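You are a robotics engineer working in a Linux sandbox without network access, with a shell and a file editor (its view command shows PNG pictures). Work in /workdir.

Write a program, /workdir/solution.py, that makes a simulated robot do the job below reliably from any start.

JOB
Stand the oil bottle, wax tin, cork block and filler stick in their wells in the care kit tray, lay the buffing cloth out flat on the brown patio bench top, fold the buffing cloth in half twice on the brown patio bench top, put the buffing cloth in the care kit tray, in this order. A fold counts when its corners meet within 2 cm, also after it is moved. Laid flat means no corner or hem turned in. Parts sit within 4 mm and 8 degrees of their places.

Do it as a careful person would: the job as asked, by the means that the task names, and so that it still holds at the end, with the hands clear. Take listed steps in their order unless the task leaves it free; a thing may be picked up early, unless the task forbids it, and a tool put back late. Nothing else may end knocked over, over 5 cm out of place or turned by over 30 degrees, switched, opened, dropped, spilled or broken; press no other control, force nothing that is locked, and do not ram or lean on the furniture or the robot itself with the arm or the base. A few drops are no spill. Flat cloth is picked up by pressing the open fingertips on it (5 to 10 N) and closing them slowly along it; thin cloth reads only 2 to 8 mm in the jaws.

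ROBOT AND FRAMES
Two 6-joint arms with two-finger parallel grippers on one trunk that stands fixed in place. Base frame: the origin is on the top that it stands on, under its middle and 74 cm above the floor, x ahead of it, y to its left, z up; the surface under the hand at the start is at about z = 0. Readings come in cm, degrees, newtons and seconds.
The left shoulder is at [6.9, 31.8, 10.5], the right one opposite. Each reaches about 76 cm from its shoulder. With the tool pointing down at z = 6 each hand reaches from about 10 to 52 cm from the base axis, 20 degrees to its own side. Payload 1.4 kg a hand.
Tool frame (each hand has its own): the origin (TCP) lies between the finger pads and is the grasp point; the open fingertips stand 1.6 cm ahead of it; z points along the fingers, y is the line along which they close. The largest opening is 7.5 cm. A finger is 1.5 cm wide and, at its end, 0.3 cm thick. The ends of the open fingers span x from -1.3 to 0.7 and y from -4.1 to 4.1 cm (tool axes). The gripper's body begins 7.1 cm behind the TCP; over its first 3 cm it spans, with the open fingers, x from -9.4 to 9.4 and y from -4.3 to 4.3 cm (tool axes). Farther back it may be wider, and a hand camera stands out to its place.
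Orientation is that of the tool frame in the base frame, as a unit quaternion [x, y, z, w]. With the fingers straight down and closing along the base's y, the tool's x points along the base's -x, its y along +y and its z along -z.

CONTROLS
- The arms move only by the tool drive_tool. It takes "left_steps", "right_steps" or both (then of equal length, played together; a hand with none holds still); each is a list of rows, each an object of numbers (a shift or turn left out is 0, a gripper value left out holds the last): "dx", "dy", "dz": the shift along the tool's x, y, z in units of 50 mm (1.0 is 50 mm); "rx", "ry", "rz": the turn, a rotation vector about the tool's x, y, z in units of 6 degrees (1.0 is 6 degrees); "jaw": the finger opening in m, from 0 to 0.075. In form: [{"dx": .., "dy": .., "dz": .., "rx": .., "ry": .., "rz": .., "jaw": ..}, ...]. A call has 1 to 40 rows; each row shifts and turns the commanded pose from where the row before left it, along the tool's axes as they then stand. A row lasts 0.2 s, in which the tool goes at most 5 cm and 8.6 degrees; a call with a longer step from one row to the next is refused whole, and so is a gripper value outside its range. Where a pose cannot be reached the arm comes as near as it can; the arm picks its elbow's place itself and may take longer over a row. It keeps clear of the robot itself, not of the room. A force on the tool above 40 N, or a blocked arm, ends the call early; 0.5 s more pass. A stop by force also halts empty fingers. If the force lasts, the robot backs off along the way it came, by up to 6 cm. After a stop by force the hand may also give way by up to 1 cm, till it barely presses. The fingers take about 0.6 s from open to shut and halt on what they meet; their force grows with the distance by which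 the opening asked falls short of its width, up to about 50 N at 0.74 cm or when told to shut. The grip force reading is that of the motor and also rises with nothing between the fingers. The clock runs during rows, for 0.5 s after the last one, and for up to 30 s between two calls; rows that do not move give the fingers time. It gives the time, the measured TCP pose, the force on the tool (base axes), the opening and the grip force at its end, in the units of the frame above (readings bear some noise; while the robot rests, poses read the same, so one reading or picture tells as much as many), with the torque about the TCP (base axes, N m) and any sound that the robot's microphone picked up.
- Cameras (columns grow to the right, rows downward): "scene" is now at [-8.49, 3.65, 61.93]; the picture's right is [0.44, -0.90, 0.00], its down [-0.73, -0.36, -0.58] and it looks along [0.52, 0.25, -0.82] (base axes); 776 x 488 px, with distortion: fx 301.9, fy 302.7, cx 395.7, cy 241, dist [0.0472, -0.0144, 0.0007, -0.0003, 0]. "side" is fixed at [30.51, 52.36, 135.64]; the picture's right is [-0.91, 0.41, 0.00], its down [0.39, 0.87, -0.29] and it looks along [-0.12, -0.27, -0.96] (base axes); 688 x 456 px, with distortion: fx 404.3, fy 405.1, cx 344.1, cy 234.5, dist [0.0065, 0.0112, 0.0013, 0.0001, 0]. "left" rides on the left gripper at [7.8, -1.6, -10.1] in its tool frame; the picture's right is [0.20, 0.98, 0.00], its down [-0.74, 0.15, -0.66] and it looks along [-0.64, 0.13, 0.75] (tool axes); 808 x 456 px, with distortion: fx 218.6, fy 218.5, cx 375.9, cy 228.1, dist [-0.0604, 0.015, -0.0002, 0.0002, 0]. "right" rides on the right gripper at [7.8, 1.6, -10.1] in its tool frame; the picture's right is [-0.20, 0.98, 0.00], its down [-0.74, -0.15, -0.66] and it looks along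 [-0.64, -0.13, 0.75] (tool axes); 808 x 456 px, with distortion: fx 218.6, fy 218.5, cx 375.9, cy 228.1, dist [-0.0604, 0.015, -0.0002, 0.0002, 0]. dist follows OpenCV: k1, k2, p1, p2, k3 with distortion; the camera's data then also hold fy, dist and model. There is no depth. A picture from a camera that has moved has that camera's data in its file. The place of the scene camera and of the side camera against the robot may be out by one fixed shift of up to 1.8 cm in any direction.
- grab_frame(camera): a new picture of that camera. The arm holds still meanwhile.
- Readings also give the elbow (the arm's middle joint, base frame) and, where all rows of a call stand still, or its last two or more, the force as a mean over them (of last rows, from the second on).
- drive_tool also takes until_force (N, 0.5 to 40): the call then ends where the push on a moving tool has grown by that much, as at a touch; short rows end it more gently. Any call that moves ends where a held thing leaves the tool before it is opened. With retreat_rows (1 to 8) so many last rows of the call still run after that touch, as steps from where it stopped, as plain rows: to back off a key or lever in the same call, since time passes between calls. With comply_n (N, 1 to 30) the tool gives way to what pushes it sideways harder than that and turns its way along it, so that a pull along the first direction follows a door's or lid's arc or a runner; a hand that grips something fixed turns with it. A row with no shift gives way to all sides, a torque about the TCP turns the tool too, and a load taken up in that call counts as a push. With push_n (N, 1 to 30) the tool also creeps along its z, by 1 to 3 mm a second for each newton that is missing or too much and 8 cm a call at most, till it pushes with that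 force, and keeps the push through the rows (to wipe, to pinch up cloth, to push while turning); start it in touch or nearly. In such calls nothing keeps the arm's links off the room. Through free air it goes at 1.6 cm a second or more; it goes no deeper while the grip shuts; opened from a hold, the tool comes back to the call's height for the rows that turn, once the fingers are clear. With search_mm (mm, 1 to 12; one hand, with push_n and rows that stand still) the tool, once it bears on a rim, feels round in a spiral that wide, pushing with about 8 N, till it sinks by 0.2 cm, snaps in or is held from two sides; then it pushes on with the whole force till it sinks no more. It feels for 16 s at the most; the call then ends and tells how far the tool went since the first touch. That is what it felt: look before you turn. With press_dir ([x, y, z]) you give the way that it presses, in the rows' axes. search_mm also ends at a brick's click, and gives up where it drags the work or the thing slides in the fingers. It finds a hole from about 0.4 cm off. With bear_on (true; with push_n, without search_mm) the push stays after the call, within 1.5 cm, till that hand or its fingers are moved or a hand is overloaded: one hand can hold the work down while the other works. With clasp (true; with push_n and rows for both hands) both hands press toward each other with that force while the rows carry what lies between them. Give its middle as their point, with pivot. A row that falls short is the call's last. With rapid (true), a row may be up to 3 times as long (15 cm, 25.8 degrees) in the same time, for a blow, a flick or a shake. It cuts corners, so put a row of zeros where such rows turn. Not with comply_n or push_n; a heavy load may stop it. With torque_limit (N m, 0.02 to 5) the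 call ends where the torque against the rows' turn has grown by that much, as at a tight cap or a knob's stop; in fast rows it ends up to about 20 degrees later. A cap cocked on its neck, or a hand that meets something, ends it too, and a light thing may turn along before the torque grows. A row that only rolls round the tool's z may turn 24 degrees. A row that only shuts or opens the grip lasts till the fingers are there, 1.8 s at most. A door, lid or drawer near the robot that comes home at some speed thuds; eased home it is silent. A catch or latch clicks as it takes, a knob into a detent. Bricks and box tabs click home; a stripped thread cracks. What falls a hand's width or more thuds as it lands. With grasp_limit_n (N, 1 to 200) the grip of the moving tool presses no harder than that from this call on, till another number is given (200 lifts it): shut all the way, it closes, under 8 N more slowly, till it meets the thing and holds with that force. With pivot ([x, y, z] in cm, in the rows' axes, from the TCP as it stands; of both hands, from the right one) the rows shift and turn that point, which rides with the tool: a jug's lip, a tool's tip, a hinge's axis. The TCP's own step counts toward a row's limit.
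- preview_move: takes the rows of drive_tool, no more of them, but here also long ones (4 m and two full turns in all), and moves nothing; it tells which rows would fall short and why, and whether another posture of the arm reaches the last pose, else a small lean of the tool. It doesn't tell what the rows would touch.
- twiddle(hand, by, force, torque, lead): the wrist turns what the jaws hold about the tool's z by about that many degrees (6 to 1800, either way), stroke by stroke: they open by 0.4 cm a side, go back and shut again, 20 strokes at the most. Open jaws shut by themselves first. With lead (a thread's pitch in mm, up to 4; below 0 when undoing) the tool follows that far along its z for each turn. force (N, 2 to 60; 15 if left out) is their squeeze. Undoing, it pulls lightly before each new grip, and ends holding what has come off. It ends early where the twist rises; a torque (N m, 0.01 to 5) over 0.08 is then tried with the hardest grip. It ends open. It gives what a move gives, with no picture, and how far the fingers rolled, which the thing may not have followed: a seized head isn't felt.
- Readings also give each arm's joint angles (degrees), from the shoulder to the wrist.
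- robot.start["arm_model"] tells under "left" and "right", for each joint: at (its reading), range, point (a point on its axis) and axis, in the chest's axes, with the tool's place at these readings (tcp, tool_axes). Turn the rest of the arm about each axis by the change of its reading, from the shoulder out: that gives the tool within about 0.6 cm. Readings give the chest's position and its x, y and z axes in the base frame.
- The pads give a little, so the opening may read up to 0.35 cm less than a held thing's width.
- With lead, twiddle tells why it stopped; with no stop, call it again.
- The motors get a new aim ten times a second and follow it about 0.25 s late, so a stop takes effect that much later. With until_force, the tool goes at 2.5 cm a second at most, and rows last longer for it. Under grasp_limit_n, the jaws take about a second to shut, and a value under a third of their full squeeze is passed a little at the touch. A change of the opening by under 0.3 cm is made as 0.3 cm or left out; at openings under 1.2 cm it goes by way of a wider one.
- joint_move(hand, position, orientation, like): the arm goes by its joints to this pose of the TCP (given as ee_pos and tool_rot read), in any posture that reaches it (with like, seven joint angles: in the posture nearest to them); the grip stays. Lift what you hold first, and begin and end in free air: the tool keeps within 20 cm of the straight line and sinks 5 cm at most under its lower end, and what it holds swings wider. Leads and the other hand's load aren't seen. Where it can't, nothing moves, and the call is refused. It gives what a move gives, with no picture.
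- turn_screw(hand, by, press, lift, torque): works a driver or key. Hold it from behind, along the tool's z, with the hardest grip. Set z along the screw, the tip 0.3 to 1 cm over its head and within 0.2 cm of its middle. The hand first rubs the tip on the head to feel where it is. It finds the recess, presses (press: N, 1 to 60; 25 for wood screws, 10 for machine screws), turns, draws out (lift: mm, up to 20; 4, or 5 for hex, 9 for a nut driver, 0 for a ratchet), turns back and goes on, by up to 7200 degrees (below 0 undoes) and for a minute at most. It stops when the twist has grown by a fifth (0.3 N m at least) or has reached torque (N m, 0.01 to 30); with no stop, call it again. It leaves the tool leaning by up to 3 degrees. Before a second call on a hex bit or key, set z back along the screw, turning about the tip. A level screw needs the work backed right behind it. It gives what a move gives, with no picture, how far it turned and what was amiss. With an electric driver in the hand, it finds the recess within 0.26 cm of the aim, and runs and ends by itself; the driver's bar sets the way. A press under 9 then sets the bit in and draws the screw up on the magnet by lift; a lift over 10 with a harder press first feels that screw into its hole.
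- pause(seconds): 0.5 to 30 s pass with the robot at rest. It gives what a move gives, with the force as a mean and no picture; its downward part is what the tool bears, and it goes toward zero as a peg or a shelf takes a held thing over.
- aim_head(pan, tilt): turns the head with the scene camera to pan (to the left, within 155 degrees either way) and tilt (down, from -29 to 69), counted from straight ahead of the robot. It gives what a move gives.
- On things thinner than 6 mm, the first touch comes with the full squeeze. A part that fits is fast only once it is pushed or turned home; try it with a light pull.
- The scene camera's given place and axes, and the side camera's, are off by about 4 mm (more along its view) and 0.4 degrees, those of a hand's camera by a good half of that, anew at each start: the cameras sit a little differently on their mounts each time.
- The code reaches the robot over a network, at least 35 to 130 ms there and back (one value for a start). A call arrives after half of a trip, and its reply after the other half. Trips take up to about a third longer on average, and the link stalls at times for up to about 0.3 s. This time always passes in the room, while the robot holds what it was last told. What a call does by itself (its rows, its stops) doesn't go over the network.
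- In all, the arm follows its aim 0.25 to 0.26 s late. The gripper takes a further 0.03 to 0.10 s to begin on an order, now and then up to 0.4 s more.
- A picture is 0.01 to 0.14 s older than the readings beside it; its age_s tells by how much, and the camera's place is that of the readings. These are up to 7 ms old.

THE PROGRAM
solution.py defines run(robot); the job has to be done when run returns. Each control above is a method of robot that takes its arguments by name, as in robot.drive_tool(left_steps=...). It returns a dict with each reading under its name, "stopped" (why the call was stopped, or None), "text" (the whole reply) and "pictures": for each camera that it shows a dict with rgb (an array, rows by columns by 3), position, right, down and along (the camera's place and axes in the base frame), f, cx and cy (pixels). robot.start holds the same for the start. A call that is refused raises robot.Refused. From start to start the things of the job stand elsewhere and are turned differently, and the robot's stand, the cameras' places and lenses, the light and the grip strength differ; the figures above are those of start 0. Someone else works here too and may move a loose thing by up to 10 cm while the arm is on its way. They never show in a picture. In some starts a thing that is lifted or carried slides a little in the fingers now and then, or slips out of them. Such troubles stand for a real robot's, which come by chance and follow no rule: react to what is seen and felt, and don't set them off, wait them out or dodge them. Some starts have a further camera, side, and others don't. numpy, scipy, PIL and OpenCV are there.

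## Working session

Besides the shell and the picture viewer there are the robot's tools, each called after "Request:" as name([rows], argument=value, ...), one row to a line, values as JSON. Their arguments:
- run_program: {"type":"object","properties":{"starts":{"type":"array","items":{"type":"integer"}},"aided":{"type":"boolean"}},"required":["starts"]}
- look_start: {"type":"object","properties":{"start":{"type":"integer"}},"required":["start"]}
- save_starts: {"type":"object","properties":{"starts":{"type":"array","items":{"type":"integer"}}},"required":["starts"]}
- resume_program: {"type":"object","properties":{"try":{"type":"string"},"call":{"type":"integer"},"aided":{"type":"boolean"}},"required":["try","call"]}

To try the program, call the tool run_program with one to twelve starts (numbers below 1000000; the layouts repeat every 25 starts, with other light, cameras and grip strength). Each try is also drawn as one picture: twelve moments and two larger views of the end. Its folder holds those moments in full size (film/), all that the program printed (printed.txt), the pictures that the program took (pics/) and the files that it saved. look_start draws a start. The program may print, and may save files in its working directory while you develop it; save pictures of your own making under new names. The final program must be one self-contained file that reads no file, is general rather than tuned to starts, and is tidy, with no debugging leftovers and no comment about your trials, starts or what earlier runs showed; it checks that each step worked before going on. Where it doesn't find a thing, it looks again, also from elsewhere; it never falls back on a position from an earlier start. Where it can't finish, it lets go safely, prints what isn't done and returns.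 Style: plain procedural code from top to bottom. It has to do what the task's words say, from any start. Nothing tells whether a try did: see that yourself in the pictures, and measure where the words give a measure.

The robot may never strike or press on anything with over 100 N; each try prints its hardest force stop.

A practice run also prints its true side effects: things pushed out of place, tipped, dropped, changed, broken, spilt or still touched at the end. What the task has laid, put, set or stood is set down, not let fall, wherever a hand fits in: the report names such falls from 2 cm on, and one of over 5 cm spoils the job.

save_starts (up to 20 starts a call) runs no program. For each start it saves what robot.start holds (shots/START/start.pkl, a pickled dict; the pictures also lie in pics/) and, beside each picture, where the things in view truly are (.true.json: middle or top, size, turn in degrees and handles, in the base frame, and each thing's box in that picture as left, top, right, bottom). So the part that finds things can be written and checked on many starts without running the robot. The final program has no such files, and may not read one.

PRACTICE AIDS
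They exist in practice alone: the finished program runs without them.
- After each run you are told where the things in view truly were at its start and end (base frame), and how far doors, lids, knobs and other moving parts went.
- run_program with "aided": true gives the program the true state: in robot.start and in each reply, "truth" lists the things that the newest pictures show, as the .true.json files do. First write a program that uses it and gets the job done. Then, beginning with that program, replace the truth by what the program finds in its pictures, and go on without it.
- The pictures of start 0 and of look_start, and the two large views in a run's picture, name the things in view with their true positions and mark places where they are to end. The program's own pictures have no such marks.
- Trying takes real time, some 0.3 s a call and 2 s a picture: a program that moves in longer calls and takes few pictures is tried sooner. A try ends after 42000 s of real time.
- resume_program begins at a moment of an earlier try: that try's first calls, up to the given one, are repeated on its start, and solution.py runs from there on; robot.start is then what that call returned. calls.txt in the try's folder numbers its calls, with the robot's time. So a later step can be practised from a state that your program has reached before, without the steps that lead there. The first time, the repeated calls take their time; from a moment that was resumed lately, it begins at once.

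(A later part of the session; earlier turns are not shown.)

```bash
cd /workdir/dev; cat src/70_cloth.py src/74_flatten.py
```

```text
# --------------------------------------------------------------------------- seeing the cloth


def yellowness(view):
    """Near 1 on the cloth, near 0 on wood and on white."""
    r, g, b = cv2.split(smooth(view, 0.7))
    return np.clip((g - b - 0.39 * (r - b)) / (g + b + 12) / 0.16, 0, 1) * (r > 0.9 * g)


def cloth_hue(view):
    """Like yellowness, but for close views, in which the cloth turns pale where it is seen at a slant."""
    r, g, b = cv2.split(smooth(view, 0.7))
    hue, sure = (g - b) / (np.abs(r - b) + 6), yellowness(view) > 0.9
    return np.clip(1 + (hue - (np.median(hue[sure]) if sure.any() else 0.7)) / 0.24, 0, 1) * (g - b > 0.14 * (g + b))


def cloth_shape(job, view, z=0.2, least=0.5, cell=0.2):
    """The largest yellow patch, the tin aside, mapped on the level z, or None. Its outline runs anticlockwise."""
    tin = PARTS[1]
    hide_part(view, tin, seat_pose(job, tin))
    ground = grid_points((-25, 75), (-75, 100), cell, z)
    yellow = sample(yellowness(view) * ~view.hidden, project(view, ground))
    mask = cv2.morphologyEx((yellow > least).astype(np.uint8), cv2.MORPH_OPEN, np.ones((3, 3)))
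    _, patches = cv2.connectedComponents(cv2.morphologyEx(mask, cv2.MORPH_CLOSE, np.ones((5, 5))))
    areas = np.bincount(patches.ravel(), ((yellow > 0.85) * (patches > 0)).ravel()) * cell ** 2
    if areas.max() < 30:
        return None
    contour = cv2.findContours((patches == areas.argmax()).astype(np.uint8), cv2.RETR_EXTERNAL, cv2.CHAIN_APPROX_NONE)[0][0]
    mask = cv2.drawContours(np.zeros_like(mask), [contour], 0, 1, -1)
    points = ground[mask > 0][:, :2]
    return SimpleNamespace(outline=ground[contour[:, 0, 1], contour[:, 0, 0], :2], points=points, middle=points.mean(0),
                           cover=len(points) * (cell / CLOTH_SIDE) ** 2, cell=cell, origin=ground[0, 0, :2], level=z,
                           depth=cv2.distanceTransform(mask, cv2.DIST_L2, 5) * cell)


def depth_in(shape, points):
    """How far points lie inside the shape's outline."""
    return sample(shape.depth, ((points - shape.origin) / shape.cell)[..., ::-1])


def see_cloth(job):
    """Get the arms out of the way and look for the cloth: on the bench first, then to the sides."""
    park(job)
    shape = cloth_shape(job, look_towards(job, (36, -18)))
    if shape and shape.middle[1] < 25:
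        return shape
    travel(job, {"left": rest_pose(job, "left", 0)})
    for place in ((10, 60), (30, 40), (30, -45)):
        shape = cloth_shape(job, look_towards(job, place))
        if shape:
            return shape
    raise Trouble("the cloth isn't in sight")


def bench_edge(job):
    """The x at which the reddish bench top ends ahead of the robot."""
    park(job)
    view, ground = look_towards(job, (36, -18)), grid_points((45, 75), (-36, -6), 0.25)
    r, g, _ = cv2.split(smooth(view, 1.0))
    redness = np.median(sample(np.log((r + 3) / (g + 3)), project(view, ground)), axis=1)
    return ground[4 + np.argmax(redness[:-8] - redness[8:]), 0, 0]


def hem_pixels(view, yellow, points, normals, reach):
    """Which of these points of an outline have the cloth's edge within reach along their normals, and the edge's pixels."""
    pixels = project(view, points[:, None] + np.linspace(-reach, reach, 41)[:, None] * normals[:, None])
    inside = sample(yellow, pixels) > 0.5
    found = visible(view, pixels).all(1) & inside[:, :2].all(1) & ~inside[:, -2:].any(1)
    return found, project(view, points + ((inside.mean(1) - 0.5) * 2 * reach)[:, None] * normals)[found]


def aim_by_cloth(job, hand, shape):
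    """Correct where the fingertips are reckoned to be, by the cloth's outline in the hand's picture."""
    job.errors[hand][6:9] -= job.aim[hand]
    job.aim[hand] = np.zeros(3)
    view, tip = look(job, hand), tip_of(tool(job, hand))
    reckoned, yellow, change = view.pose, cloth_hue(view), np.zeros(6)
    along = np.roll(shape.outline, -4, 0) - np.roll(shape.outline, 4, 0)
    normals = np.c_[along[:, 1], -along[:, 0], np.zeros(len(along))] / (np.linalg.norm(along, axis=1)[:, None] + 1e-9)
    points = np.c_[shape.outline, np.full(len(along), shape.level)]
    near = np.flatnonzero(np.linalg.norm(points - tip, axis=1) < 27)[::4]
    for reach in (4.0, 2.4, 1.4, 1.0):
        found, pixels = hem_pixels(view, yellow, points[near], normals[near], reach)
        if found.sum() < 8:
            return
        seen, facing = points[near[found]], normals[near[found]]

        def misfit(change):
            view.pose = nudge(reckoned, change)
            off = ((on_plane(view, pixels, shape.level) - seen) * facing).sum(1)
            return np.r_[off / (0.15 + np.linalg.norm(seen - tip, axis=1) / 70), change / (0.6, 0.6, 0.5, 0.3, 0.3, 0.5)]

        change = least_squares(misfit, change, loss="soft_l1", max_nfev=15).x
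        view.pose = nudge(reckoned, change)
    job.aim[hand] = at_height(compose(view.pose, compose(invert(reckoned), (tip, np.eye(3))))[0] - tip, 0)
    job.errors[hand][6:9] += job.aim[hand]
    job.trace("aim", hand, job.aim[hand], change[2:], found.sum(), round(np.median(np.abs(misfit(change))), 1))


def cloth_reach(job, hand, line):
    """How far the cloth reaches to the left and to the right of a line through the fingertips, by the hand's camera."""
    view, frame = look(job, hand), (at_height(tip_of(tool(job, hand)), 0.2), rot_z(line))
    band, yellow = grid_points((0, 4), (8, 23), 0.1) * (1 if hand == "left" else -1, 1, 1), cloth_hue(view)
    inside = [sample(yellow, project(view, place_points(frame, band * (1, side, 1)))) > 0.5 for side in (1, -1)]
    return [8 + 0.1 * np.median(np.cumprod(rows | np.roll(rows, -6, 1) & (np.arange(rows.shape[1]) < 140), 1).sum(1)) for rows in inside]


def sharp_corners(outline, most=125):
    """Indices of the points where an outline turns a corner of at most so many degrees."""
    ahead, behind = np.roll(outline, -18, 0) - outline, np.roll(outline, 18, 0) - outline
    angles = np.degrees(np.arctan2(ahead[:, 0] * behind[:, 1] - ahead[:, 1] * behind[:, 0], (ahead * behind).sum(1))) % 360
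    angles += np.arange(len(angles)) * 1e-6
    least = np.min([np.roll(angles, shift) for shift in range(-15, 16)], axis=0)
    return np.flatnonzero((angles == least) & (angles < most))


def stretches(outline, corners, first, way):
    """Stretches of an outline from one of its corners, one way round: where each ends, how far it bows, and if at a corner."""
    order = (first + way * np.arange(len(outline) // 2)) % len(outline)
    points = outline[order] - outline[first]
    lengths = np.linalg.norm(points, axis=1) + 1e-9
    inward = way * np.tril(points[:, None, 0] * points[:, 1] - points[:, None, 1] * points[:, 0]) / lengths[:, None]
    bows = np.maximum(-inward, inward / 2).max(1)
    ends = {*np.flatnonzero(np.isin(order, corners)), *(np.argmax(lengths > length) for length in (21, 24.5, 28, 31.5))}
    return [(outline[order[end]], bows[end], order[end] in corners) for end in ends if 19 < lengths[end] < CLOTH_SIDE + 3]


def four_sides(shape):
    """The quadrilateral that fits a shape: its corners, anticlockwise from the far left, the sides that follow them,
    how much cloth is missing at each corner, and how far the far side is shifted to the left against the near one."""
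    centre, size, angle = cv2.minAreaRect(shape.outline.astype(np.float32))
    corners = cv2.boxPoints((centre, size, angle)).astype(float)
    turn = wrap(angle, 90)
    corners = corners[np.argsort([(heading(corner - centre) - turn) % 360 for corner in corners])]
    for band in (4.0, 2.0, 1.2):
        lines = []
        for a, b in zip(corners, np.roll(corners, -1, 0)):
            along, out = (shape.outline - a) @ unit(b - a) / norm(b - a), (shape.outline - a) @ direction(heading(b - a) - 90)
            points = shape.outline[(np.abs(along - 0.5) < 0.42) & (np.abs(out) < band)]
            dx, dy, x, y = cv2.fitLine(np.r_[points, [a, b]].astype(np.float32), cv2.DIST_L1, 0, 0.01, 0.01).ravel()
            lines.append((-dy, dx, dy * x - dx * y))
        crossings = np.cross(np.roll(lines, 1, 0), lines)
        corners = crossings[:, :2] / crossings[:, 2:]
    tips = np.array([shape.outline[np.argsort(shape.outline @ unit(shape.middle - corner))[:3]].mean(0) for corner in corners])
    return SimpleNamespace(corners=corners, sides=np.linalg.norm(np.roll(corners, -1, 0) - corners, axis=1),
                           gaps=np.linalg.norm(shape.points - corners[:, None], axis=-1).min(1),
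                           shear=(norm(tips[0] - tips[2]) - norm(tips[1] - tips[3])) / math.sqrt(2))
# --------------------------------------------------------------------------- laying the cloth out


def left_lane(job):
    """The y along which the left hand works beside the tray."""
    return min(place_points(job.tray, box_corners((-16.5, 16.5), (-12.8, 12.8), (0,)))[:, 1].min() - 6, -3.0)


def hem_place(job, hand, outward, apart):
    """Where a hand ends up that lays the cloth outward, as far as the left arm reaches, or inward."""
    lane = left_lane(job)
    far = ARM_BASE["left"][0] + math.sqrt(56.5 ** 2 - min(45.0, ARM_BASE["left"][1] - lane) ** 2)
    return np.array([far if outward else 21.5, lane - apart * (hand == "right")])


def round_base(hand, radius, angle, z):
    return at_height(ARM_BASE[hand][:2] + radius * direction(angle), z)


def draw_out(job, shape):
    """Lift the cloth by an outlying tip and draw it out along the bench; gives the way that its tail points."""
    options = []
    for tip, hand in itertools.product(shape.outline[sharp_corners(shape.outline, 150)], HANDS):
        yaw = bearing(hand, tip) + wrap(heading(tip - shape.middle) - bearing(hand, tip), 180)
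        cost, pose = pinch_near(job, hand, shape, tip, yaw, 1.6, {skew: abs(skew) / 30 for skew in range(-75, 76, 25)})
        options.append((cost - norm(tip - shape.middle) + 4 * (hand == "left"), hand, pose))
    _, hand, pose = min(options, key=lambda option: option[0], default=(0, None, None))
    if not pose:
        raise Trouble("the cloth is out of reach")
    take(job, shape, {hand: pose}, aim=False)
    head = np.array((20, -22) if hand == "left" else (24, -36))
    way, landing = head - (53, left_lane(job) - 1), landing_pose(job, hand, head, bearing(hand, head))
    start, finish = bearing(hand, pose[0]), lay_start(landing, way, 47)
    carry(job, {hand: [at_height(tip_of(pose), 20), round_base(hand, 29, start, 55)]}, {hand: attitude(start, 20)}, 3.5)
    arc = [easy_pose(job, hand, round_base(hand, 28, angle, 56), pitch=60) for angle in np.linspace(start, bearing(hand, finish), 4)[1:]]
    follow(job, joint_paths(job, {hand: arc}))
    carry(job, {hand: [finish]}, {hand: landing[1]})
    note(job, job.robot.pause(seconds=2))
    draw_down(job, {hand: landing}, way, 47)
    let_go(job, [hand])
    return -unit(way)


def skew_costs(job, hand, outward):
    """The drawback of each turn of the jaws against the hem: askew they hold badly, and one that the arm
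    can't keep till the end twists the corner."""
    skews = np.arange(-105 if hand == "left" else -45, 106, 15)
    kept = np.array([skew for skew in skews if pinch_pose(job, hand, hem_place(job, hand, outward, 31), skew, 1.5)] + [360])
    return {skew: 1.2 * abs(math.sin(math.radians(2 * skew))) + abs(skew) / 150 + np.abs(kept - skew).min() / 14 for skew in skews}


def plan_lay(job, shape, ends, skews):
    """How the left and the right hand take the cloth at two points of its outline and which way they lay it, or None."""
    yaw = wrap(heading(ends[0] - ends[1]) - 90)
    outward = (shape.middle - ends[0]) @ direction(yaw) < 0
    if abs(yaw) > 120:
        return None
    costs, poses = zip(*(pinch_near(job, hand, shape, end, yaw, 1.2, skews[hand, outward]) for hand, end in zip(HANDS, ends)))
    if not all(poses) or any(arm_gap(job, {hand: must_reach(job, hand, raised(job, hand, pose, height))
                                           for hand, pose in zip(HANDS, poses)}) < 3 for height in (0, 13)):
        return None
    return SimpleNamespace(cost=sum(costs) + (not outward), spots=dict(zip(HANDS, poses)), yaw=yaw, outward=outward, ends=ends)


def choose_hold(job, shape, trail):
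    """The plan to lift the cloth by a corner that has trailed, and as much of a hem beside it as lies open; or None."""
    edge, holds, best = shape.outline, [], (-math.inf, None)
    corners = sharp_corners(edge, 135)
    skews = {key: skew_costs(job, *key) for key in itertools.product(HANDS, (True, False))}
    for first, way in itertools.product(corners, (1, -1)):
        lag = (edge[corners] @ trail).max() - edge[first] @ trail
        for end, bow, at_corner in stretches(edge, corners, first, way):
            length = norm(end - edge[first])
            merit = min(length, CLOTH_SIDE) - 1.2 * max(0, lag - 2) - 2.5 * max(0, bow - 0.9 - 0.04 * length) + 5 * (at_corner and length > 31)
            holds += [(merit + 4 * (length < 31), (edge[first], end)), (merit, (end, edge[first]))]
    for merit, ends in sorted(holds, key=lambda hold: -hold[0]):
        plan = plan_lay(job, shape, ends, skews) if merit - 6 > max(best[0], -5) else None
        if plan and merit - plan.cost > best[0]:
            best = merit - plan.cost, plan
    job.trace("hold", round(best[0], 1))
    return best[1]


def hands_apart(job):
    return norm(tip_of(tool(job, "left")) - tip_of(tool(job, "right")))


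def stretch(job):
    """Draw the right hand away till the taut cloth holds it back; gives the distance between the hands."""
    tip, apart = tip_of(tool(job, "right")), hands_apart(job)
    for extra in np.arange(1.5, 1.25 * CLOTH_SIDE - apart, 1.5):
        carry(job, {"right": [tip - (0, extra, 0)]})
        if apart + extra - hands_apart(job) > 1.3:
            break
    return hands_apart(job)


def lay_out(job, shape, plan):
    """Lift the cloth with both hands, stretch it and draw it down on the bench; gives the way that its tail points."""
    def landings(apart):
        return {hand: landing_pose(job, hand, hem_place(job, hand, plan.outward, apart), yaw_of(plan.spots[hand]) - plan.yaw) for hand in HANDS}

    take(job, shape, plan.spots)
    start, height, swing, profile = (24, 33, 11, SWOOP) if plan.outward else (job.edge + 1.5, 36.5, 0, DRAG)
    way = np.array([hem_place(job, "left", plan.outward, 0)[0] - start, 0])
    spots, routes = landings(max(hands_apart(job) - 1, 17)), {}
    carry(job, {hand: [at_height(tip_of(tool(job, hand)), 13)] for hand in HANDS})
    for hand in HANDS:
        first, last = tip_of(tool(job, hand)), lay_start(spots[hand], way, height, swing)
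        routes[hand] = [at_height((first + last) / 2, 27), last]
    carry(job, routes, {hand: spots[hand][1] for hand in HANDS})
    spots = landings(stretch(job) - 0.3)
    job.trace("apart", round(hands_apart(job), 1), [(round(wrap(yaw_of(plan.spots[h]) - plan.yaw)), round(yaw_of(spots[h]))) for h in HANDS])
    draw_down(job, spots, way, height, swing, profile)
    bear_down(job, spots, dict.fromkeys(HANDS, 3.0), (0.8, 0.3), (0.2, 0.5, 0.8, 1))
    # The inner fingers stay put while the outer ones spread the corners.
    spread = {hand: spots[hand][1][:2, 1] * np.clip(spots[hand][1][:2, 1] @ (2 * np.sign(way[0]), side), -2.4, 2.4)
              for hand, side in zip(HANDS, (1.2, -2.4))}
    stroke(job, spots, spread, dict.fromkeys(HANDS, np.linspace(1.3, PINCH_OPENING + 0.5, 5)))
    return -unit(way)


def draw_diagonal(job, shape, quad, first):
    """Hold the cloth at both ends of a diagonal and draw these apart: right over a corner that is bent, else till it is square."""
    ends = dict(zip(HANDS, (first, first + 2)))
    ways = {hand: unit(quad.corners[end] - shape.middle) for hand, end in ends.items()}
    spots = {hand: landing_pose(job, hand, quad.corners[end] - 5.5 * ways[hand], bearing(hand, quad.corners[end])) for hand, end in ends.items()}
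    bent = [hand for hand, end in ends.items() if quad.gaps[end] > BENT_GAP]
    hover(job, shape if first else None, spots, 1.3)
    for hand in bent:
        press(job, spots, {**dict.fromkeys(HANDS, 7.0), hand: 2.0})
        stroke(job, {hand: spots[hand]}, {hand: 5.8 * ways[hand]}, force=2.0, rise=2.5)
        glide(job, {hand: [above(pose, 2.5)] for hand, pose in spots.items()})
    if not bent:
        wanted = hands_apart(job) + 0.7 * abs(quad.shear - WANTED_SHEAR) + 0.3
        press(job, spots, dict.fromkeys(HANDS, 2.5))
        for extra in np.arange(0.5, 3.6, 0.3):
            job.trace("  pull", round(extra, 1), round(hands_apart(job) - wanted, 2))
            if hands_apart(job) > wanted:
                break
            follow(job, {hand: [must_reach(job, hand, nearest_pose(job, hand, tip_of(pose) + at_height(extra * ways[hand], 0.1), pose[1], job.q[hand]))]
                         for hand, pose in spots.items()}, forces=dict.fromkeys(HANDS, [2.5]))
        carry(job, {hand: [tip_of(tool(job, hand)) + 5 * UP] for hand in HANDS}, step=2)


def turn_round(job, shape, turn):
    """Turn the cloth where it lies by about a right angle, so that other corners come to the bench's edge."""
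    touch = 9 * direction(90 - turn / 2)
    slide(job, shape.middle, np.array([37.0, -22.0]), turn, {"left": touch, "right": -touch}, 0, 5.0)


def spread_square(shape):
    """The quadrilateral of a cloth that is spread out and lies square to the robot, else None."""
    quad = four_sides(shape) if shape.cover > 0.93 else None
    fits = quad and 32 < quad.sides.min() and quad.sides.max() < 38 and abs(wrap(heading(quad.corners[0] - quad.corners[1]))) < 15
    return quad if fits else None


def lay_flat(job):
    """Lift and lay the cloth, each time by corners that trailed the time before, till it is seen to lie flat and square.

    A corner that is tucked under is made to trail over the bench's edge, which hooks it out.
    """
    trail, smoothed, best, stalls = np.zeros(2), 0, 0.0, 0
    for _ in range(40):
        try:
            shape = see_cloth(job)
            job.hook("flat", shape)
            best, stalls = (shape.cover, 0) if shape.cover > best + 0.03 else (best, stalls + 1)
            quad = spread_square(shape)
            if quad:
                gap, worst, askew = quad.gaps.max(), quad.gaps.argmax(), quad.shear - WANTED_SHEAR
                if gap < BENT_GAP and shape.cover > 0.99 and quad.sides.min() > 34 and abs(askew) < 0.45 + 0.15 * smoothed:
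                    return shape
                if smoothed < (2 if gap > BENT_GAP else 5) and gap < TUCKED_GAP:
                    smoothed += 1
                    draw_diagonal(job, shape, quad, worst % 2 if gap > BENT_GAP else int(askew > 0))
                    continue
                if gap > BENT_GAP:
                    trail = np.array([-1.0, 0.0])
                    if worst in (1, 2):
                        job.trace("turn tuck")
                        turn_round(job, shape, -85 if worst == 1 else 85)
                        shape = see_cloth(job)
                        job.hook("turned", shape)
            elif stalls >= 3 and 0.42 < shape.cover and best < 0.93:
                trail, best = np.zeros(2), 0.0
                job.trace("turn round")
                turn_round(job, shape, -80)
                continue
            smoothed, plan = 0, choose_hold(job, shape, trail) if shape.middle[1] < 25 else None
            if plan:
                job.trace("lay", np.array(plan.ends).round().tolist(), round(plan.yaw), plan.outward)
            trail = lay_out(job, shape, plan) if plan else draw_out(job, shape)
            job.failed_spots = []
        except Trouble as trouble:
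            job.trace("TROUBLE", trouble)
            put_cloth_down(job)
    raise Trouble("the cloth doesn't come to lie flat")
```

```bash
cd /workdir/dev; cat dbg.py x_s1.py x_f1.py x_all.py two.py; grep -n "def ease" -A8 x_r1.py
```

```text
"""dev helpers: truth, logging"""
import os,sys,pickle,time,core
from core import *
np.set_printoptions(precision=2,suppress=True,linewidth=200)
def start_no(): return int(os.getcwd().split('start')[-1])
LOGF=None
def log(*a):
    global LOGF
    if LOGF is None: LOGF=open('log.txt','w')
    print(*a,file=LOGF,flush=True)
class Spy:
    """wraps robot: remembers truth, keeps pictures"""
    def __init__(s,robot): s.r=robot; s.start=robot.start; s.Refused=robot.Refused; s.truth={t['name']:t for t in robot.start.get('truth') or []}; s.n=0; s.pics=[]; s.calls=0; s.t0=time.time(); s.cmd={h:read_pose(robot.start,h) for h in HANDS}; s.moves=[]
    def __getattr__(s,name):
        f=getattr(s.r,name)
        def g(**kw):
            r=f(**kw); s.calls+=1
            if name=='drive_tool':
                for h in HANDS:
                    if h+'_steps' not in kw: continue
                    Q=[]
                    for w in kw[h+'_steps']:
                        s.cmd[h]=compose(s.cmd[h],(5*np.array([w.get(k,0) for k in('dx','dy','dz')]),rot(6*np.array([w.get(k,0) for k in('rx','ry','rz')])))); Q.append(inverse(h,s.cmd[h]))
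                    if r['stopped']: s.cmd[h]=read_pose(r,h)
                    s.moves.append((h,Q,inverse(h,read_pose(r,h)),r['stopped'],s.calls))
            if name=='grab_frame':
                s.n+=1; s.truth.update({t['name']:t for t in r.get('truth') or []}); s.seen=[t['name'] for t in r.get('truth') or []]
            elif r.get('stopped'): log('STOPPED',name,r['stopped'][:170])
            elif name=='drive_tool' and 'out of reach' in r['text']: log('SHORT',[l for l in r['text'].splitlines() if 'out of reach' in l],[np.round(r[h+'_ee_pos']).tolist() for h in HANDS],[np.round(r[h+'_joint angles']).tolist() for h in HANDS])
            return r
        return g
_look=core.look
def look(job,camera,tag=''):
    v=_look(job,camera); v.cam=camera; v.tag=tag; v.truth=dict(job.robot.truth); v.reading={k:x for k,x in job.reading.items() if k not in('pictures','text','truth','arm_model')}; v.arms={h:job.q[h].copy() for h in HANDS}
    w=SimpleNamespace(**vars(v)); os.makedirs('v',exist_ok=True); w.file=f'v/{len(job.robot.pics):03d}.png'; cv2.imwrite(w.file,v.rgb,[cv2.IMWRITE_PNG_COMPRESSION,1]); w.rgb=None; w.hidden=np.packbits(v.hidden); w.call=job.robot.calls
    job.robot.pics.append(w); return v
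core.look=look
def dump(job):
    job.trace=job.hook=None
    pickle.dump((SimpleNamespace(**{k:v for k,v in vars(job).items() if k!='robot'}),job.robot.pics),open('views.pkl','wb'))
def load(run,keep=None):
    job,V=pickle.load(open(f'/workdir/runs/{run}/views.pkl','rb')); V=[v for v in V if not keep or keep(v)]; job.trace=print
    for v in V:
        v.rgb=cv2.imread(f'/workdir/runs/{run}/{v.file}') if hasattr(v,'file') else cv2.imdecode(v.png,1); v.hidden=np.unpackbits(v.hidden)[:v.rgb[:,:,0].size].reshape(v.rgb.shape[:2])>0
    return job,V
def keep(job,name): pickle.dump(SimpleNamespace(**{k:v for k,v in vars(job).items() if k not in('robot','reading','trace','hook')}),open(f'job_{name}.pkl','wb')); log('KEEP',name,'calls',job.robot.calls,'t',job.reading['time'])
def restore(robot,run,name):
    job=pickle.load(open(f'/workdir/runs/{run}/job_{name}.pkl','rb')); job.robot=robot; job.trace=log; job.failed_spots=[]; job.hook=lambda name:cloth(job,'h '+name); note(job,robot.start); job.load=getattr(job,'load',dict.fromkeys(HANDS,np.zeros((0,3)))); return job
def miss(job,hand,pose):
    p,R=tool(job,hand); return p-pose[0],rotvec(R@pose[1].T)
def cloth(job,tag,cam='scene'):
    look(job,cam,tag); return truth_log(job,tag)
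def truth_log(job,tag):
    t=job.robot.truth['buffing cloth']; C=np.array(t['own_corners'])
    log('CLOTH',tag,'' if 'buffing cloth' in job.robot.seen else 'STALE',C.tolist(),t['lies_open'],'t',job.reading['time'],'calls',job.robot.calls)
    return C
def tag(job,name): job.robot.pics[-1].tag=name
def spread(C): return round(max(norm(a[:2]-b[:2]) for a in C for b in C),1)
def wrap_fn(name,after=None,before=None):
    f=getattr(core,name)
    def g(*a,**k):
        if before: before(*a,**k)
        r=f(*a,**k)
        if after: after(r,*a,**k)
        return r
    setattr(core,name,g); globals()[name]=g
def _take(job,shape,spots,**k):
    [v for v in job.robot.pics if v.cam=='scene'][-1].spots=spots
wrap_fn('take',before=_take)
def _pinched(r,job,spots,*a,**k):
    for h,p in spots.items(): log('  pinch',h,tip_of(p)[:2].round(1),'yaw',round(heading(p[1][:,1])-90),'tilt',round(math.degrees(math.acos(-p[1][2,2]))),'off',(tip_of(tool(job,h))-tip_of(p)).round(1),'w',width(job,h))
wrap_fn('pinch',_pinched)
def _pressed(r,job,spots,force,*a,**k):
    log('  press',force,*[((tip_of(tool(job,h))-tip_of(p)).round(1),job.reading[h+'_force']) for h,p in spots.items()])
wrap_fn('press',_pressed)
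def true_parts(job,seated=True):
    for part in PARTS:
        job.places[part.name]=compose(job.tray,(at_height(part.seat,.6),np.eye(3)))

def parts_from_truth(job):
    for part in PARTS:
        for n,t in job.robot.truth.items():
            if n.endswith(part.name): job.places[part.name]=(at_height(t['centre'],t['foot_top_z'][0]),rot_z(t['yaw']+90))
def state(job,name):
    shape=see_cloth(job); t=job.robot.truth['buffing cloth']['lies_open']; tag(job,f'{name} {t} {shape.cover:.2f}'); C=truth_log(job,name)
    if shape.cover>.7 or name[0]!='s':
        q=four_sides(shape); log('  quad',q.corners.round(1).tolist(),'sides',q.sides.round(1),'gaps',q.gaps.round(1)); shape.quad=q
    if name[0]!='s':
        D=np.linalg.norm(C[:,None]-C,axis=-1); log('  pairs',np.sort(D[np.triu_indices(4,1)]).round(1))
    return shape,t
def guarded(f):
    def run(robot):
        import traceback
        box=[]
        try: f(Spy(robot),box)
        except Exception as e: log('FAILED',traceback.format_exc()[-900:])
        finally:
            if box: dump(box[0])
    return run
def end_job(robot,run):
    job=pickle.load(open(f'/workdir/runs/{run}/views.pkl','rb'))[0]; job.robot=robot; job.trace=log; note(job,robot.start); return job
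def corners(job): return np.array(job.robot.truth['buffing cloth']['own_corners'])
def closeup(job,hand,point,tag,yaw=None,z=7):
    yaw=bearing(hand,point) if yaw is None else yaw
    p=at_height(np.array(point[:2])-3*direction(yaw),z)
    travel(job,{hand:nearest_pose(job,hand,p,attitude(yaw,10),job.q[hand])},{hand:7.5}); note(job,job.robot.pause(seconds=.5)); look(job,hand,tag); return truth_log(job,tag)
def dist(job,tag,cam='scene'):
    C=cloth(job,tag,cam); log('  d01 d12 d23 d30 d02 d13',[float(round(norm(C[i]-C[j]),1)) for i,j in ((0,1),(1,2),(2,3),(3,0),(0,2),(1,3))]); return C
def take_at(job,pts,yaws=None):
    spots={h:pinch_pose(job,h,np.array(p[:2]),(yaws or {}).get(h,0)) for h,p in pts.items()}
    travel(job,{h:above(p,4) for h,p in spots.items()},dict.fromkeys(spots,4)); pinch(job,spots); return spots
def rapid(job,hands,offsets):
    rows={}
    for h in hands:
        base=job.command[h]; poses=[base]+[(base[0]+np.array(o[:3],float),rot(np.array(o[3:6] if len(o)>3 else (0,0,0),float))@base[1]) for o in offsets]
        rows[h]=[row_between(a,b) for a,b in zip(poses,poses[1:])]; job.command[h]=poses[-1]
    drive(job,rows,rapid=True)
def jshake(job,hands,dqs):
    rows={}
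    for h in hands:
        q=inverse(h,job.command[h]); poses=[job.command[h]]+[forward(h,q+np.array(d,float)) for d in dqs]
        rows[h]=[row_between(a,b) for a,b in zip(poses,poses[1:])]; job.command[h]=poses[-1]
    t=job.reading['time']; drive(job,rows,rapid=True); log('  shake took',round(job.reading['time']-t,1),len(dqs),[l for l in job.reading['text'].split('\n') if 'reach' in l or 'stop' in l])
def variant():
    import fcntl
    with open('/workdir/dev/queue.txt','r+') as f:
        fcntl.flock(f,fcntl.LOCK_EX); L=f.read().splitlines(); f.seek(0); f.truncate(); f.write('\n'.join(L[1:]))
    log('VARIANT',L[0]); return SimpleNamespace(**eval('dict(%s)'%L[0]))
def flat108(robot,box):
    job=restore(robot,'042_start108','parts'); box.append(job)
    travel(job,{h:above(rest_pose(job,h),1) for h in HANDS})
    return job,state(job,'s5')[0]
def pairs(job,tag,cam='scene',P=((0,1),(3,2))):
    look(job,cam,tag); C=corners(job); log('PAIRS',tag,*[(C[j]-C[i]).round(1) for i,j in P],'z',C[:,2],'tips',*[tip_of(tool(job,h)).round(1) for h in HANDS],'w',[width(job,h) for h in HANDS],'' if 'buffing cloth' in job.robot.seen else 'STALE'); return C
def move_tips(job,routes,axes,step=2.5): carry(job,routes,axes,step)
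def half108(robot,box,run='052_start108'):
    job=end_job(robot,run); box.append(job); job.hook=lambda n:None
    job.command={h:read_pose(robot.start,h) for h in HANDS}
    for k in range(2): travel(job,{h:above(rest_pose(job,h),1-k) for h in HANDS})
    return job,state(job,'f1')[0]
LIMIT=[1200]
def hooks(job):
    job.trace=log; count=itertools.count()
    def hook(name,shape=None):
        if shape is None: look(job,'scene')
        t=job.robot.truth['buffing cloth']; C=np.array(t['own_corners']); D=np.sort(np.linalg.norm(C[:,None]-C,axis=-1)[np.triu_indices(4,1)]).round(1); k=next(count)
        s=f"@{k} {name} call {job.robot.calls} t {job.reading['time']:.0f} open {t['lies_open']}"+('' if 'buffing cloth' in job.robot.seen else ' STALE')
        if shape is not None:
            s+=f' cover {shape.cover:.2f}'
            if name!='flat' or shape.cover>.8: q=four_sides(shape); s+=f' sides {q.sides.round(1)} gaps {q.gaps.round(1)}'+(f' shear {q.shear:.1f}' if shape.cover>.8 else '')
            pickle.dump(SimpleNamespace(**{k:v for k,v in vars(job).items() if k not in('robot','reading','trace','hook')}),open(f'job_{job.robot.calls}.pkl','wb'))
        if name!='flat': s+=f' pairs {D} w {[width(job,h) for h in HANDS]}'
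        if name=='flat' and job.reading['time']>LIMIT[0]: log(s); raise KeyError('time')
        log(s); log('   C',C.tolist()); [v for v in job.robot.pics if v.cam=='scene'][-1].tag=f"{name}{k} {t['lies_open']}"
    job.hook=hook
def resume(robot,box,run,call):
    job=pickle.load(open(f'/workdir/runs/{run}/job_{call}.pkl','rb')); job.robot=robot; job.aim=getattr(job,'aim',dict.fromkeys(HANDS,np.zeros(3))); job.on_cloth=True; job.berth=1.2; job.edge=getattr(job,'edge',job.tray[0][0]+29.5); note(job,robot.start); box.append(job); hooks(job); return job
import sys; sys.path.insert(0,'/workdir/dev')
from dbg import *
import x_r1
def see_bay(job):
    park(job); view=look_towards(job,job.tray[0]-(0,10,0))
    shape=cloth_shape(job,view,.8,.78)
    view.hidden=cv2.dilate(yellowness(view),np.ones((7,7)))>.9
    follow_tray(job,view); job.hook('stow',shape)
    return shape,compose(job.tray,(at_height(BAY_CENTRE,0),np.eye(3)))
def line_up(job,angle=180.):
    for _ in range(4):
        shape,bay=see_bay(job); fold,hems,angle=facing_side(shape,angle)
        x,y,_=place_points(invert(bay),at_height(fold,0)); wall=-TRAY_HALF[1]; turn=wrap(heading(bay[1][:,1])-angle)
        log('  line',round(x,1),round(y-wall,1),round(turn))
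        if abs(turn)<12 and abs(x)<3 and y<wall-4: return fold,angle,bay,shape
        slide(job,(fold+hems)/2,place_points(bay,(0,wall-15,0))[:2],1.12*turn,{'right':np.zeros(2)},7.5,6.); angle+=turn
def stow2(job,g,angle):
    fold,angle,bay,shape=line_up(job,angle); C0=corners(job); o=np.argsort(-C0[:,2]); log('order',o)
    def rep(tag):
        look(job,'left',tag); look(job,'scene',tag); C=corners(job)[o]
        log(tag.ljust(8),*(C-at_height(C.mean(0),0)).round(1),'max %.1f'%max(norm(a-b) for a in C for b in C),'tip',(tip_of(tool(job,'left'))-at_height(C.mean(0),0)).round(1),'w',width(job,'left'),'' if 'buffing cloth' in job.robot.seen else 'STALE')
    op,lean=g('sop',6.),g('lean',7.)
    axes=rot(at_height(lean*direction(angle+90),0))@attitude(angle-90)
    tip=at_height(fold-(g('inner',4.6)-op/2)*direction(angle),op/2*math.sin(math.radians(lean)))
    spots={'left':nearest_pose(job,'left',tip,axes)}; log('  y axis',spots['left'][1][:,1],'z',spots['left'][1][:,2])
    hover(job,shape,spots,op); press(job,spots,{'left':g('sF',12.)}); rep('spress')
    set_jaws(job,{'left':[g('sg',1.5)]},grasp_limit_n=200); rep('sgather')
    bear_down(job,spots,{'left':3.},(),(2,1,1)); set_jaws(job,{'left':[0]},grasp_limit_n=g('slim',200)); rep('sshut')
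    x,y,_=place_points(invert(bay),tip); wall=-TRAY_HALF[1]; H=g('H',6.); ax={'left':bay[1]@rot_x(-g('dlean',20))@DOWN}
    carry(job,{'left':place_points(bay,[(x,y-1,3.5),(0,wall-3,H),(0,wall,H)])},ax,2); rep('swall')
    carry(job,{'left':place_points(bay,[(0,wall+4,H),(0,wall+9,g('H2',3)),(0,4,2),(0,4.7,1.2)])},ax,2); rep('sin')
    let_go(job,['left'],g('so',4.5)); shape,bay=see_bay(job); rep('send')
@guarded
def run(robot,box):
    v=variant(); g=lambda k,d:getattr(v,k,d); job=resume(robot,box,v.run,v.call)
    if g('fold',0):
        shape=see_cloth(job); job.hook('fold',shape)
        spots,line,rep,o,R2,sag=x_r1.grip(job,shape,g)
        core.check_halves=lambda job,line:(note(job,job.robot.pause(seconds=.5)),rep('tent'),log('reach',[np.round(cloth_reach(job,h,line),1) for h in HANDS]))
        drape(job,spots,line,-13.,(40,60),sag)
        shape=see_cloth(job); job.hook('fold',shape); C=corners(job)[o]; log('END nearTop->',*(C[1:]-C[0]).round(1))
    if g('stow',1): stow2(job,g,g('angle',180.))
import sys; sys.path.insert(0,'/workdir/dev')
from dbg import *
from x_r1 import reporter,ease
import x_s1
def side_axes(line,tilt,roll=0,skew=13):
    return rot(at_height(roll*direction(line),0))@rot(at_height(tilt*direction(line+90),0))@attitude(line+90)@rot_y(-skew)
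def turn(job,shape,to,centre):
    fold,hems,angle=facing_side(shape,125)
    for _ in range(2):
        if abs(wrap(angle-to))<5: break
        slide(job,(fold+hems)/2,np.array(centre),1.05*wrap(to-angle),{h:3*direction(angle)+12*direction(angle+s) for h,s in zip(HANDS,(-90,90))},0,5.)
        shape=see_fold(job,CLOTH_SIDE+.7); fold,hems,angle=facing_side(shape,110); log('angle',angle,fold,hems)
    return shape
def grip(job,shape,g,rep=None):
    fold,hems,angle=facing_side(shape,110); line=wrap(angle-180); both=lambda v:dict.fromkeys(HANDS,v); D,X=direction(line),direction(line+90)
    if rep is None: rep,o,R2=reporter(job,line)
    else: o=R2=None
    spots={"left":tip_pose(at_height(fold+g('inL',.8)*D,0),attitude(line,30)),"right":tip_pose(at_height(hems-1.7*D,.3),attitude(line,-39))}
    travel(job,{'right':nearest_pose(job,'right',at_height(hems-g('back',11)*X-2*D,6),side_axes(line,g('tilt',57)))},{'right':0}); note(job,job.robot.pause(seconds=.5))
    core.aim_by_cloth(job,'right',shape); tag(job,'side'); side_aim=job.aim['right']; opR=g('opR',6.2)
    spots={h:nudge(p,(*g('bias',{'left':-.1,'right':0})[h]*X,0,0,0,0)) for h,p in centre_on(job,shape,spots,line,opR).items()}
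    left,right=({h:spots[h]} for h in HANDS)
    set_jaws(job,{'left':[g('opL',4.4)]})
    press(job,spots,{'left':g('FL',12.),'right':20.}); rep('pressed'); log('  reach',core.cloth_reach(job,'right',line))
    set_jaws(job,{'left':[g('gL',1.2)],'right':[opR-g('gR',1.5)]},grasp_limit_n=200); rep('gathered')
    bear_down(job,spots,both(3.),(),(2,1,1)); set_jaws(job,{'left':[0]})
    ease(job,right,(.4,1.,1.4)); set_jaws(job,{'right':[opR]}); job.errors['right'][6:9]+=side_aim-job.aim['right']; job.aim['right']=side_aim
    hem=tip_of(spots['right'])[:2]+1.7*D+g('e',-.4)*X; tilt,op=g('tilt',57),g('op',3.5); A=side_axes(line,tilt)
    def low(inset,z,opening,A=A): return nearest_pose(job,'right',at_height(hem-inset*D,z)+opening/2*A[:,1],A,job.q['right'])
    carry(job,{'left':[at_height(tip_of(spots['left']),g('zL',.8))],'right':[at_height(hem+D,5)]},step=1.5); rep('open')
    follow(job,joint_paths(job,{'right':[low(-4,4,op),low(-3.5,1.2,op)]}),{'right':op})
    come_to(job,{'right':low(-2.5,g('z',.5),op)}); rep('mouth')
    glide(job,{'right':[low(g('ins',2.3),g('z',.5),op)]},.8); rep('in')
    ops=np.linspace(op,0,7)[1:]; H=g('zc',2.2)
    follow(job,{'right':[must_reach(job,'right',low(g('ins',2.3),H-(H-.5)*w/op,w,side_axes(line,tilt+(g('tilt2',70)-tilt)*(1-w/op)))) for w in ops]},{'right':[max(w,1.3) for w in ops]},apart=-1.5); rep('lifted')
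    set_jaws(job,{'right':[0]},grasp_limit_n=g('lim',200)); rep('shut')
    return spots,line,rep,o,R2
def drape2(job,spots,line,lane,g,rep):
    first=tip_of(spots['left'])[:2]; apart=norm(tip_of(tool(job,'right'))[:2]-first); start,edge=np.array([46.,lane]),job.edge; up=g('up',1.2); r=g('roll',40); t2=g('tilt2',70)
    def move(stops):
        routes={h:[] for h in HANDS}
        for point,z,share,lean,roll in stops:
            a=line+share*(-89-line); L=rot(at_height(lean*direction(a),0))
            routes['left'].append(nearest_pose(job,'left',at_height(point,z),L@rot_z(a-line)@spots['left'][1],job.q['left']))
            routes['right'].append(nearest_pose(job,'right',at_height(point+(apart+g('pull',.6)*share)*direction(a),z)+up*rot(at_height(roll*direction(a),0))[:,2],side_axes(a,t2,roll*g('kroll',1)+g('roll0',0)),job.q['right']))
        follow(job,joint_paths(job,routes,2),apart=-1.5)
    move([(first,6,0,0,0)]); rep('tent')
    move([(first+way*(start-first),z,share,share*30,share*r) for way,z,share in ((0,10,.2),(.1,14,.5),(.3,17,.8),(1,18,1))])
    move([((edge-4,lane),17.5,1,35,r)]); note(job,job.robot.pause(seconds=1)); rep('hang'); log('  x axis',tool(job,'right')[1][:,0],'z',tool(job,'right')[1][:,2],corners(job).tolist())
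    move([((edge-4-s*(edge-35),lane),z,1,35,r) for s,z in ((.05,15.5),(.3,13),(.55,10),(.8,7),(1,4.5))]); rep('laid'); log(corners(job).tolist())
    set_jaws(job,{'right':[2.]}); carry(job,{'right':[tip_of(tool(job,'right'))+(0,-5,.5)]},step=1.5); rep('out')
    set_jaws(job,{'left':[PINCH_OPENING]})
    carry(job,{h:[tip_of(tool(job,h))+(0,s,5),tip_of(tool(job,h))+(3,4*s,9)] for h,s in zip(HANDS,(1,-1))},step=2)
@guarded
def run(robot,box):
    v=variant(); g=lambda k,d:getattr(v,k,d); job=resume(robot,box,v.run,v.call)
    shape=see_cloth(job); job.hook('fold',shape); shape=turn(job,shape,g('to',100),(37.,-21.))
    spots,line,rep,o,R2=grip(job,shape,g)
    drape2(job,spots,line,-13.,g,rep)
    shape=see_cloth(job); job.hook('fold',shape); C=corners(job)[o]; log('END nearTop->',*(C[1:]-C[0]).round(1))
    if g('stow',0): x_s1.stow2(job,g,180.)
import sys; sys.path.insert(0,'/workdir/dev')
from dbg import *
from x_fix import *
@guarded
def run(robot,box):
    B=core.begin
    def begin(r): job=B(r); box.append(job); hooks(job); return job
    core.begin=begin; core.print=log
    S=core.stand_in_well
    def stand(job,part): S(job,part); log('DONE',part.name,job.reading['time'],robot.calls)
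    core.stand_in_well=stand
    patch()
    core.run(robot); log('END',box[0].reading['time'],robot.calls)
"""two.py RUN righttags lefttags"""
import sys,os,cv2,numpy as np
r=sys.argv[1]; out=[]
for tags,cam,box in ((sys.argv[2],'right','220,50,500,290'),(sys.argv[3],'left','240,60,520,300')):
    if tags=='-': continue
    cv2.imwrite("m1.png",np.zeros((8,8,3),np.uint8)); os.system(f'python3 zm.py {r} {tags} {cam} {box} 1.15 5 >/dev/null'); a=cv2.imread('m1.png'); out.append(np.pad(a,((0,0),(0,1610-a.shape[1]),(0,0))))
cv2.imwrite('m1.png',np.vstack(out))
os.system(f"grep -v '^   C\\|^  press\\|^angle\\|^@0\\|^@1' ../runs/{r}*/log.txt | sed 's/np.float64//g; s/  */ /g' | cut -c1-190")
13:def ease(job,spots,zs): follow(job,{h:[must_reach(job,h,above(p,z)) for z in zs] for h,p in spots.items()})
14-def grip(job,shape,g):
15-    fold,hems,angle=facing_side(shape,125); line=wrap(angle-180); op=g('op',7.4); F=g('F',20.); F2=g('F2',14.); opL=g('opL',4.4); sag=g('sag',2.4)
16-    rep,o,R2=reporter(job,line); both=lambda v:dict.fromkeys(HANDS,v)
17-    spots={"left":tip_pose(at_height(fold+g('inL',1.1)*direction(line),0),attitude(line,30)),"right":tip_pose(at_height(hems-g('inR',1.7)*direction(line),g('zR',.3)),attitude(line,-39))}
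18-    spots={h:nudge(p,(*g('bias',{'left':-.2,'right':0})[h]*direction(line+90),0,0,0,0)) for h,p in centre_on(job,shape,spots,line,op).items()}
19-    left,right=({h:spots[h]} for h in HANDS)
20-    def reach(): log('  reach',[np.round(cloth_reach(job,h,line),1) for h in HANDS])
21-    set_jaws(job,{'left':[opL]})
```

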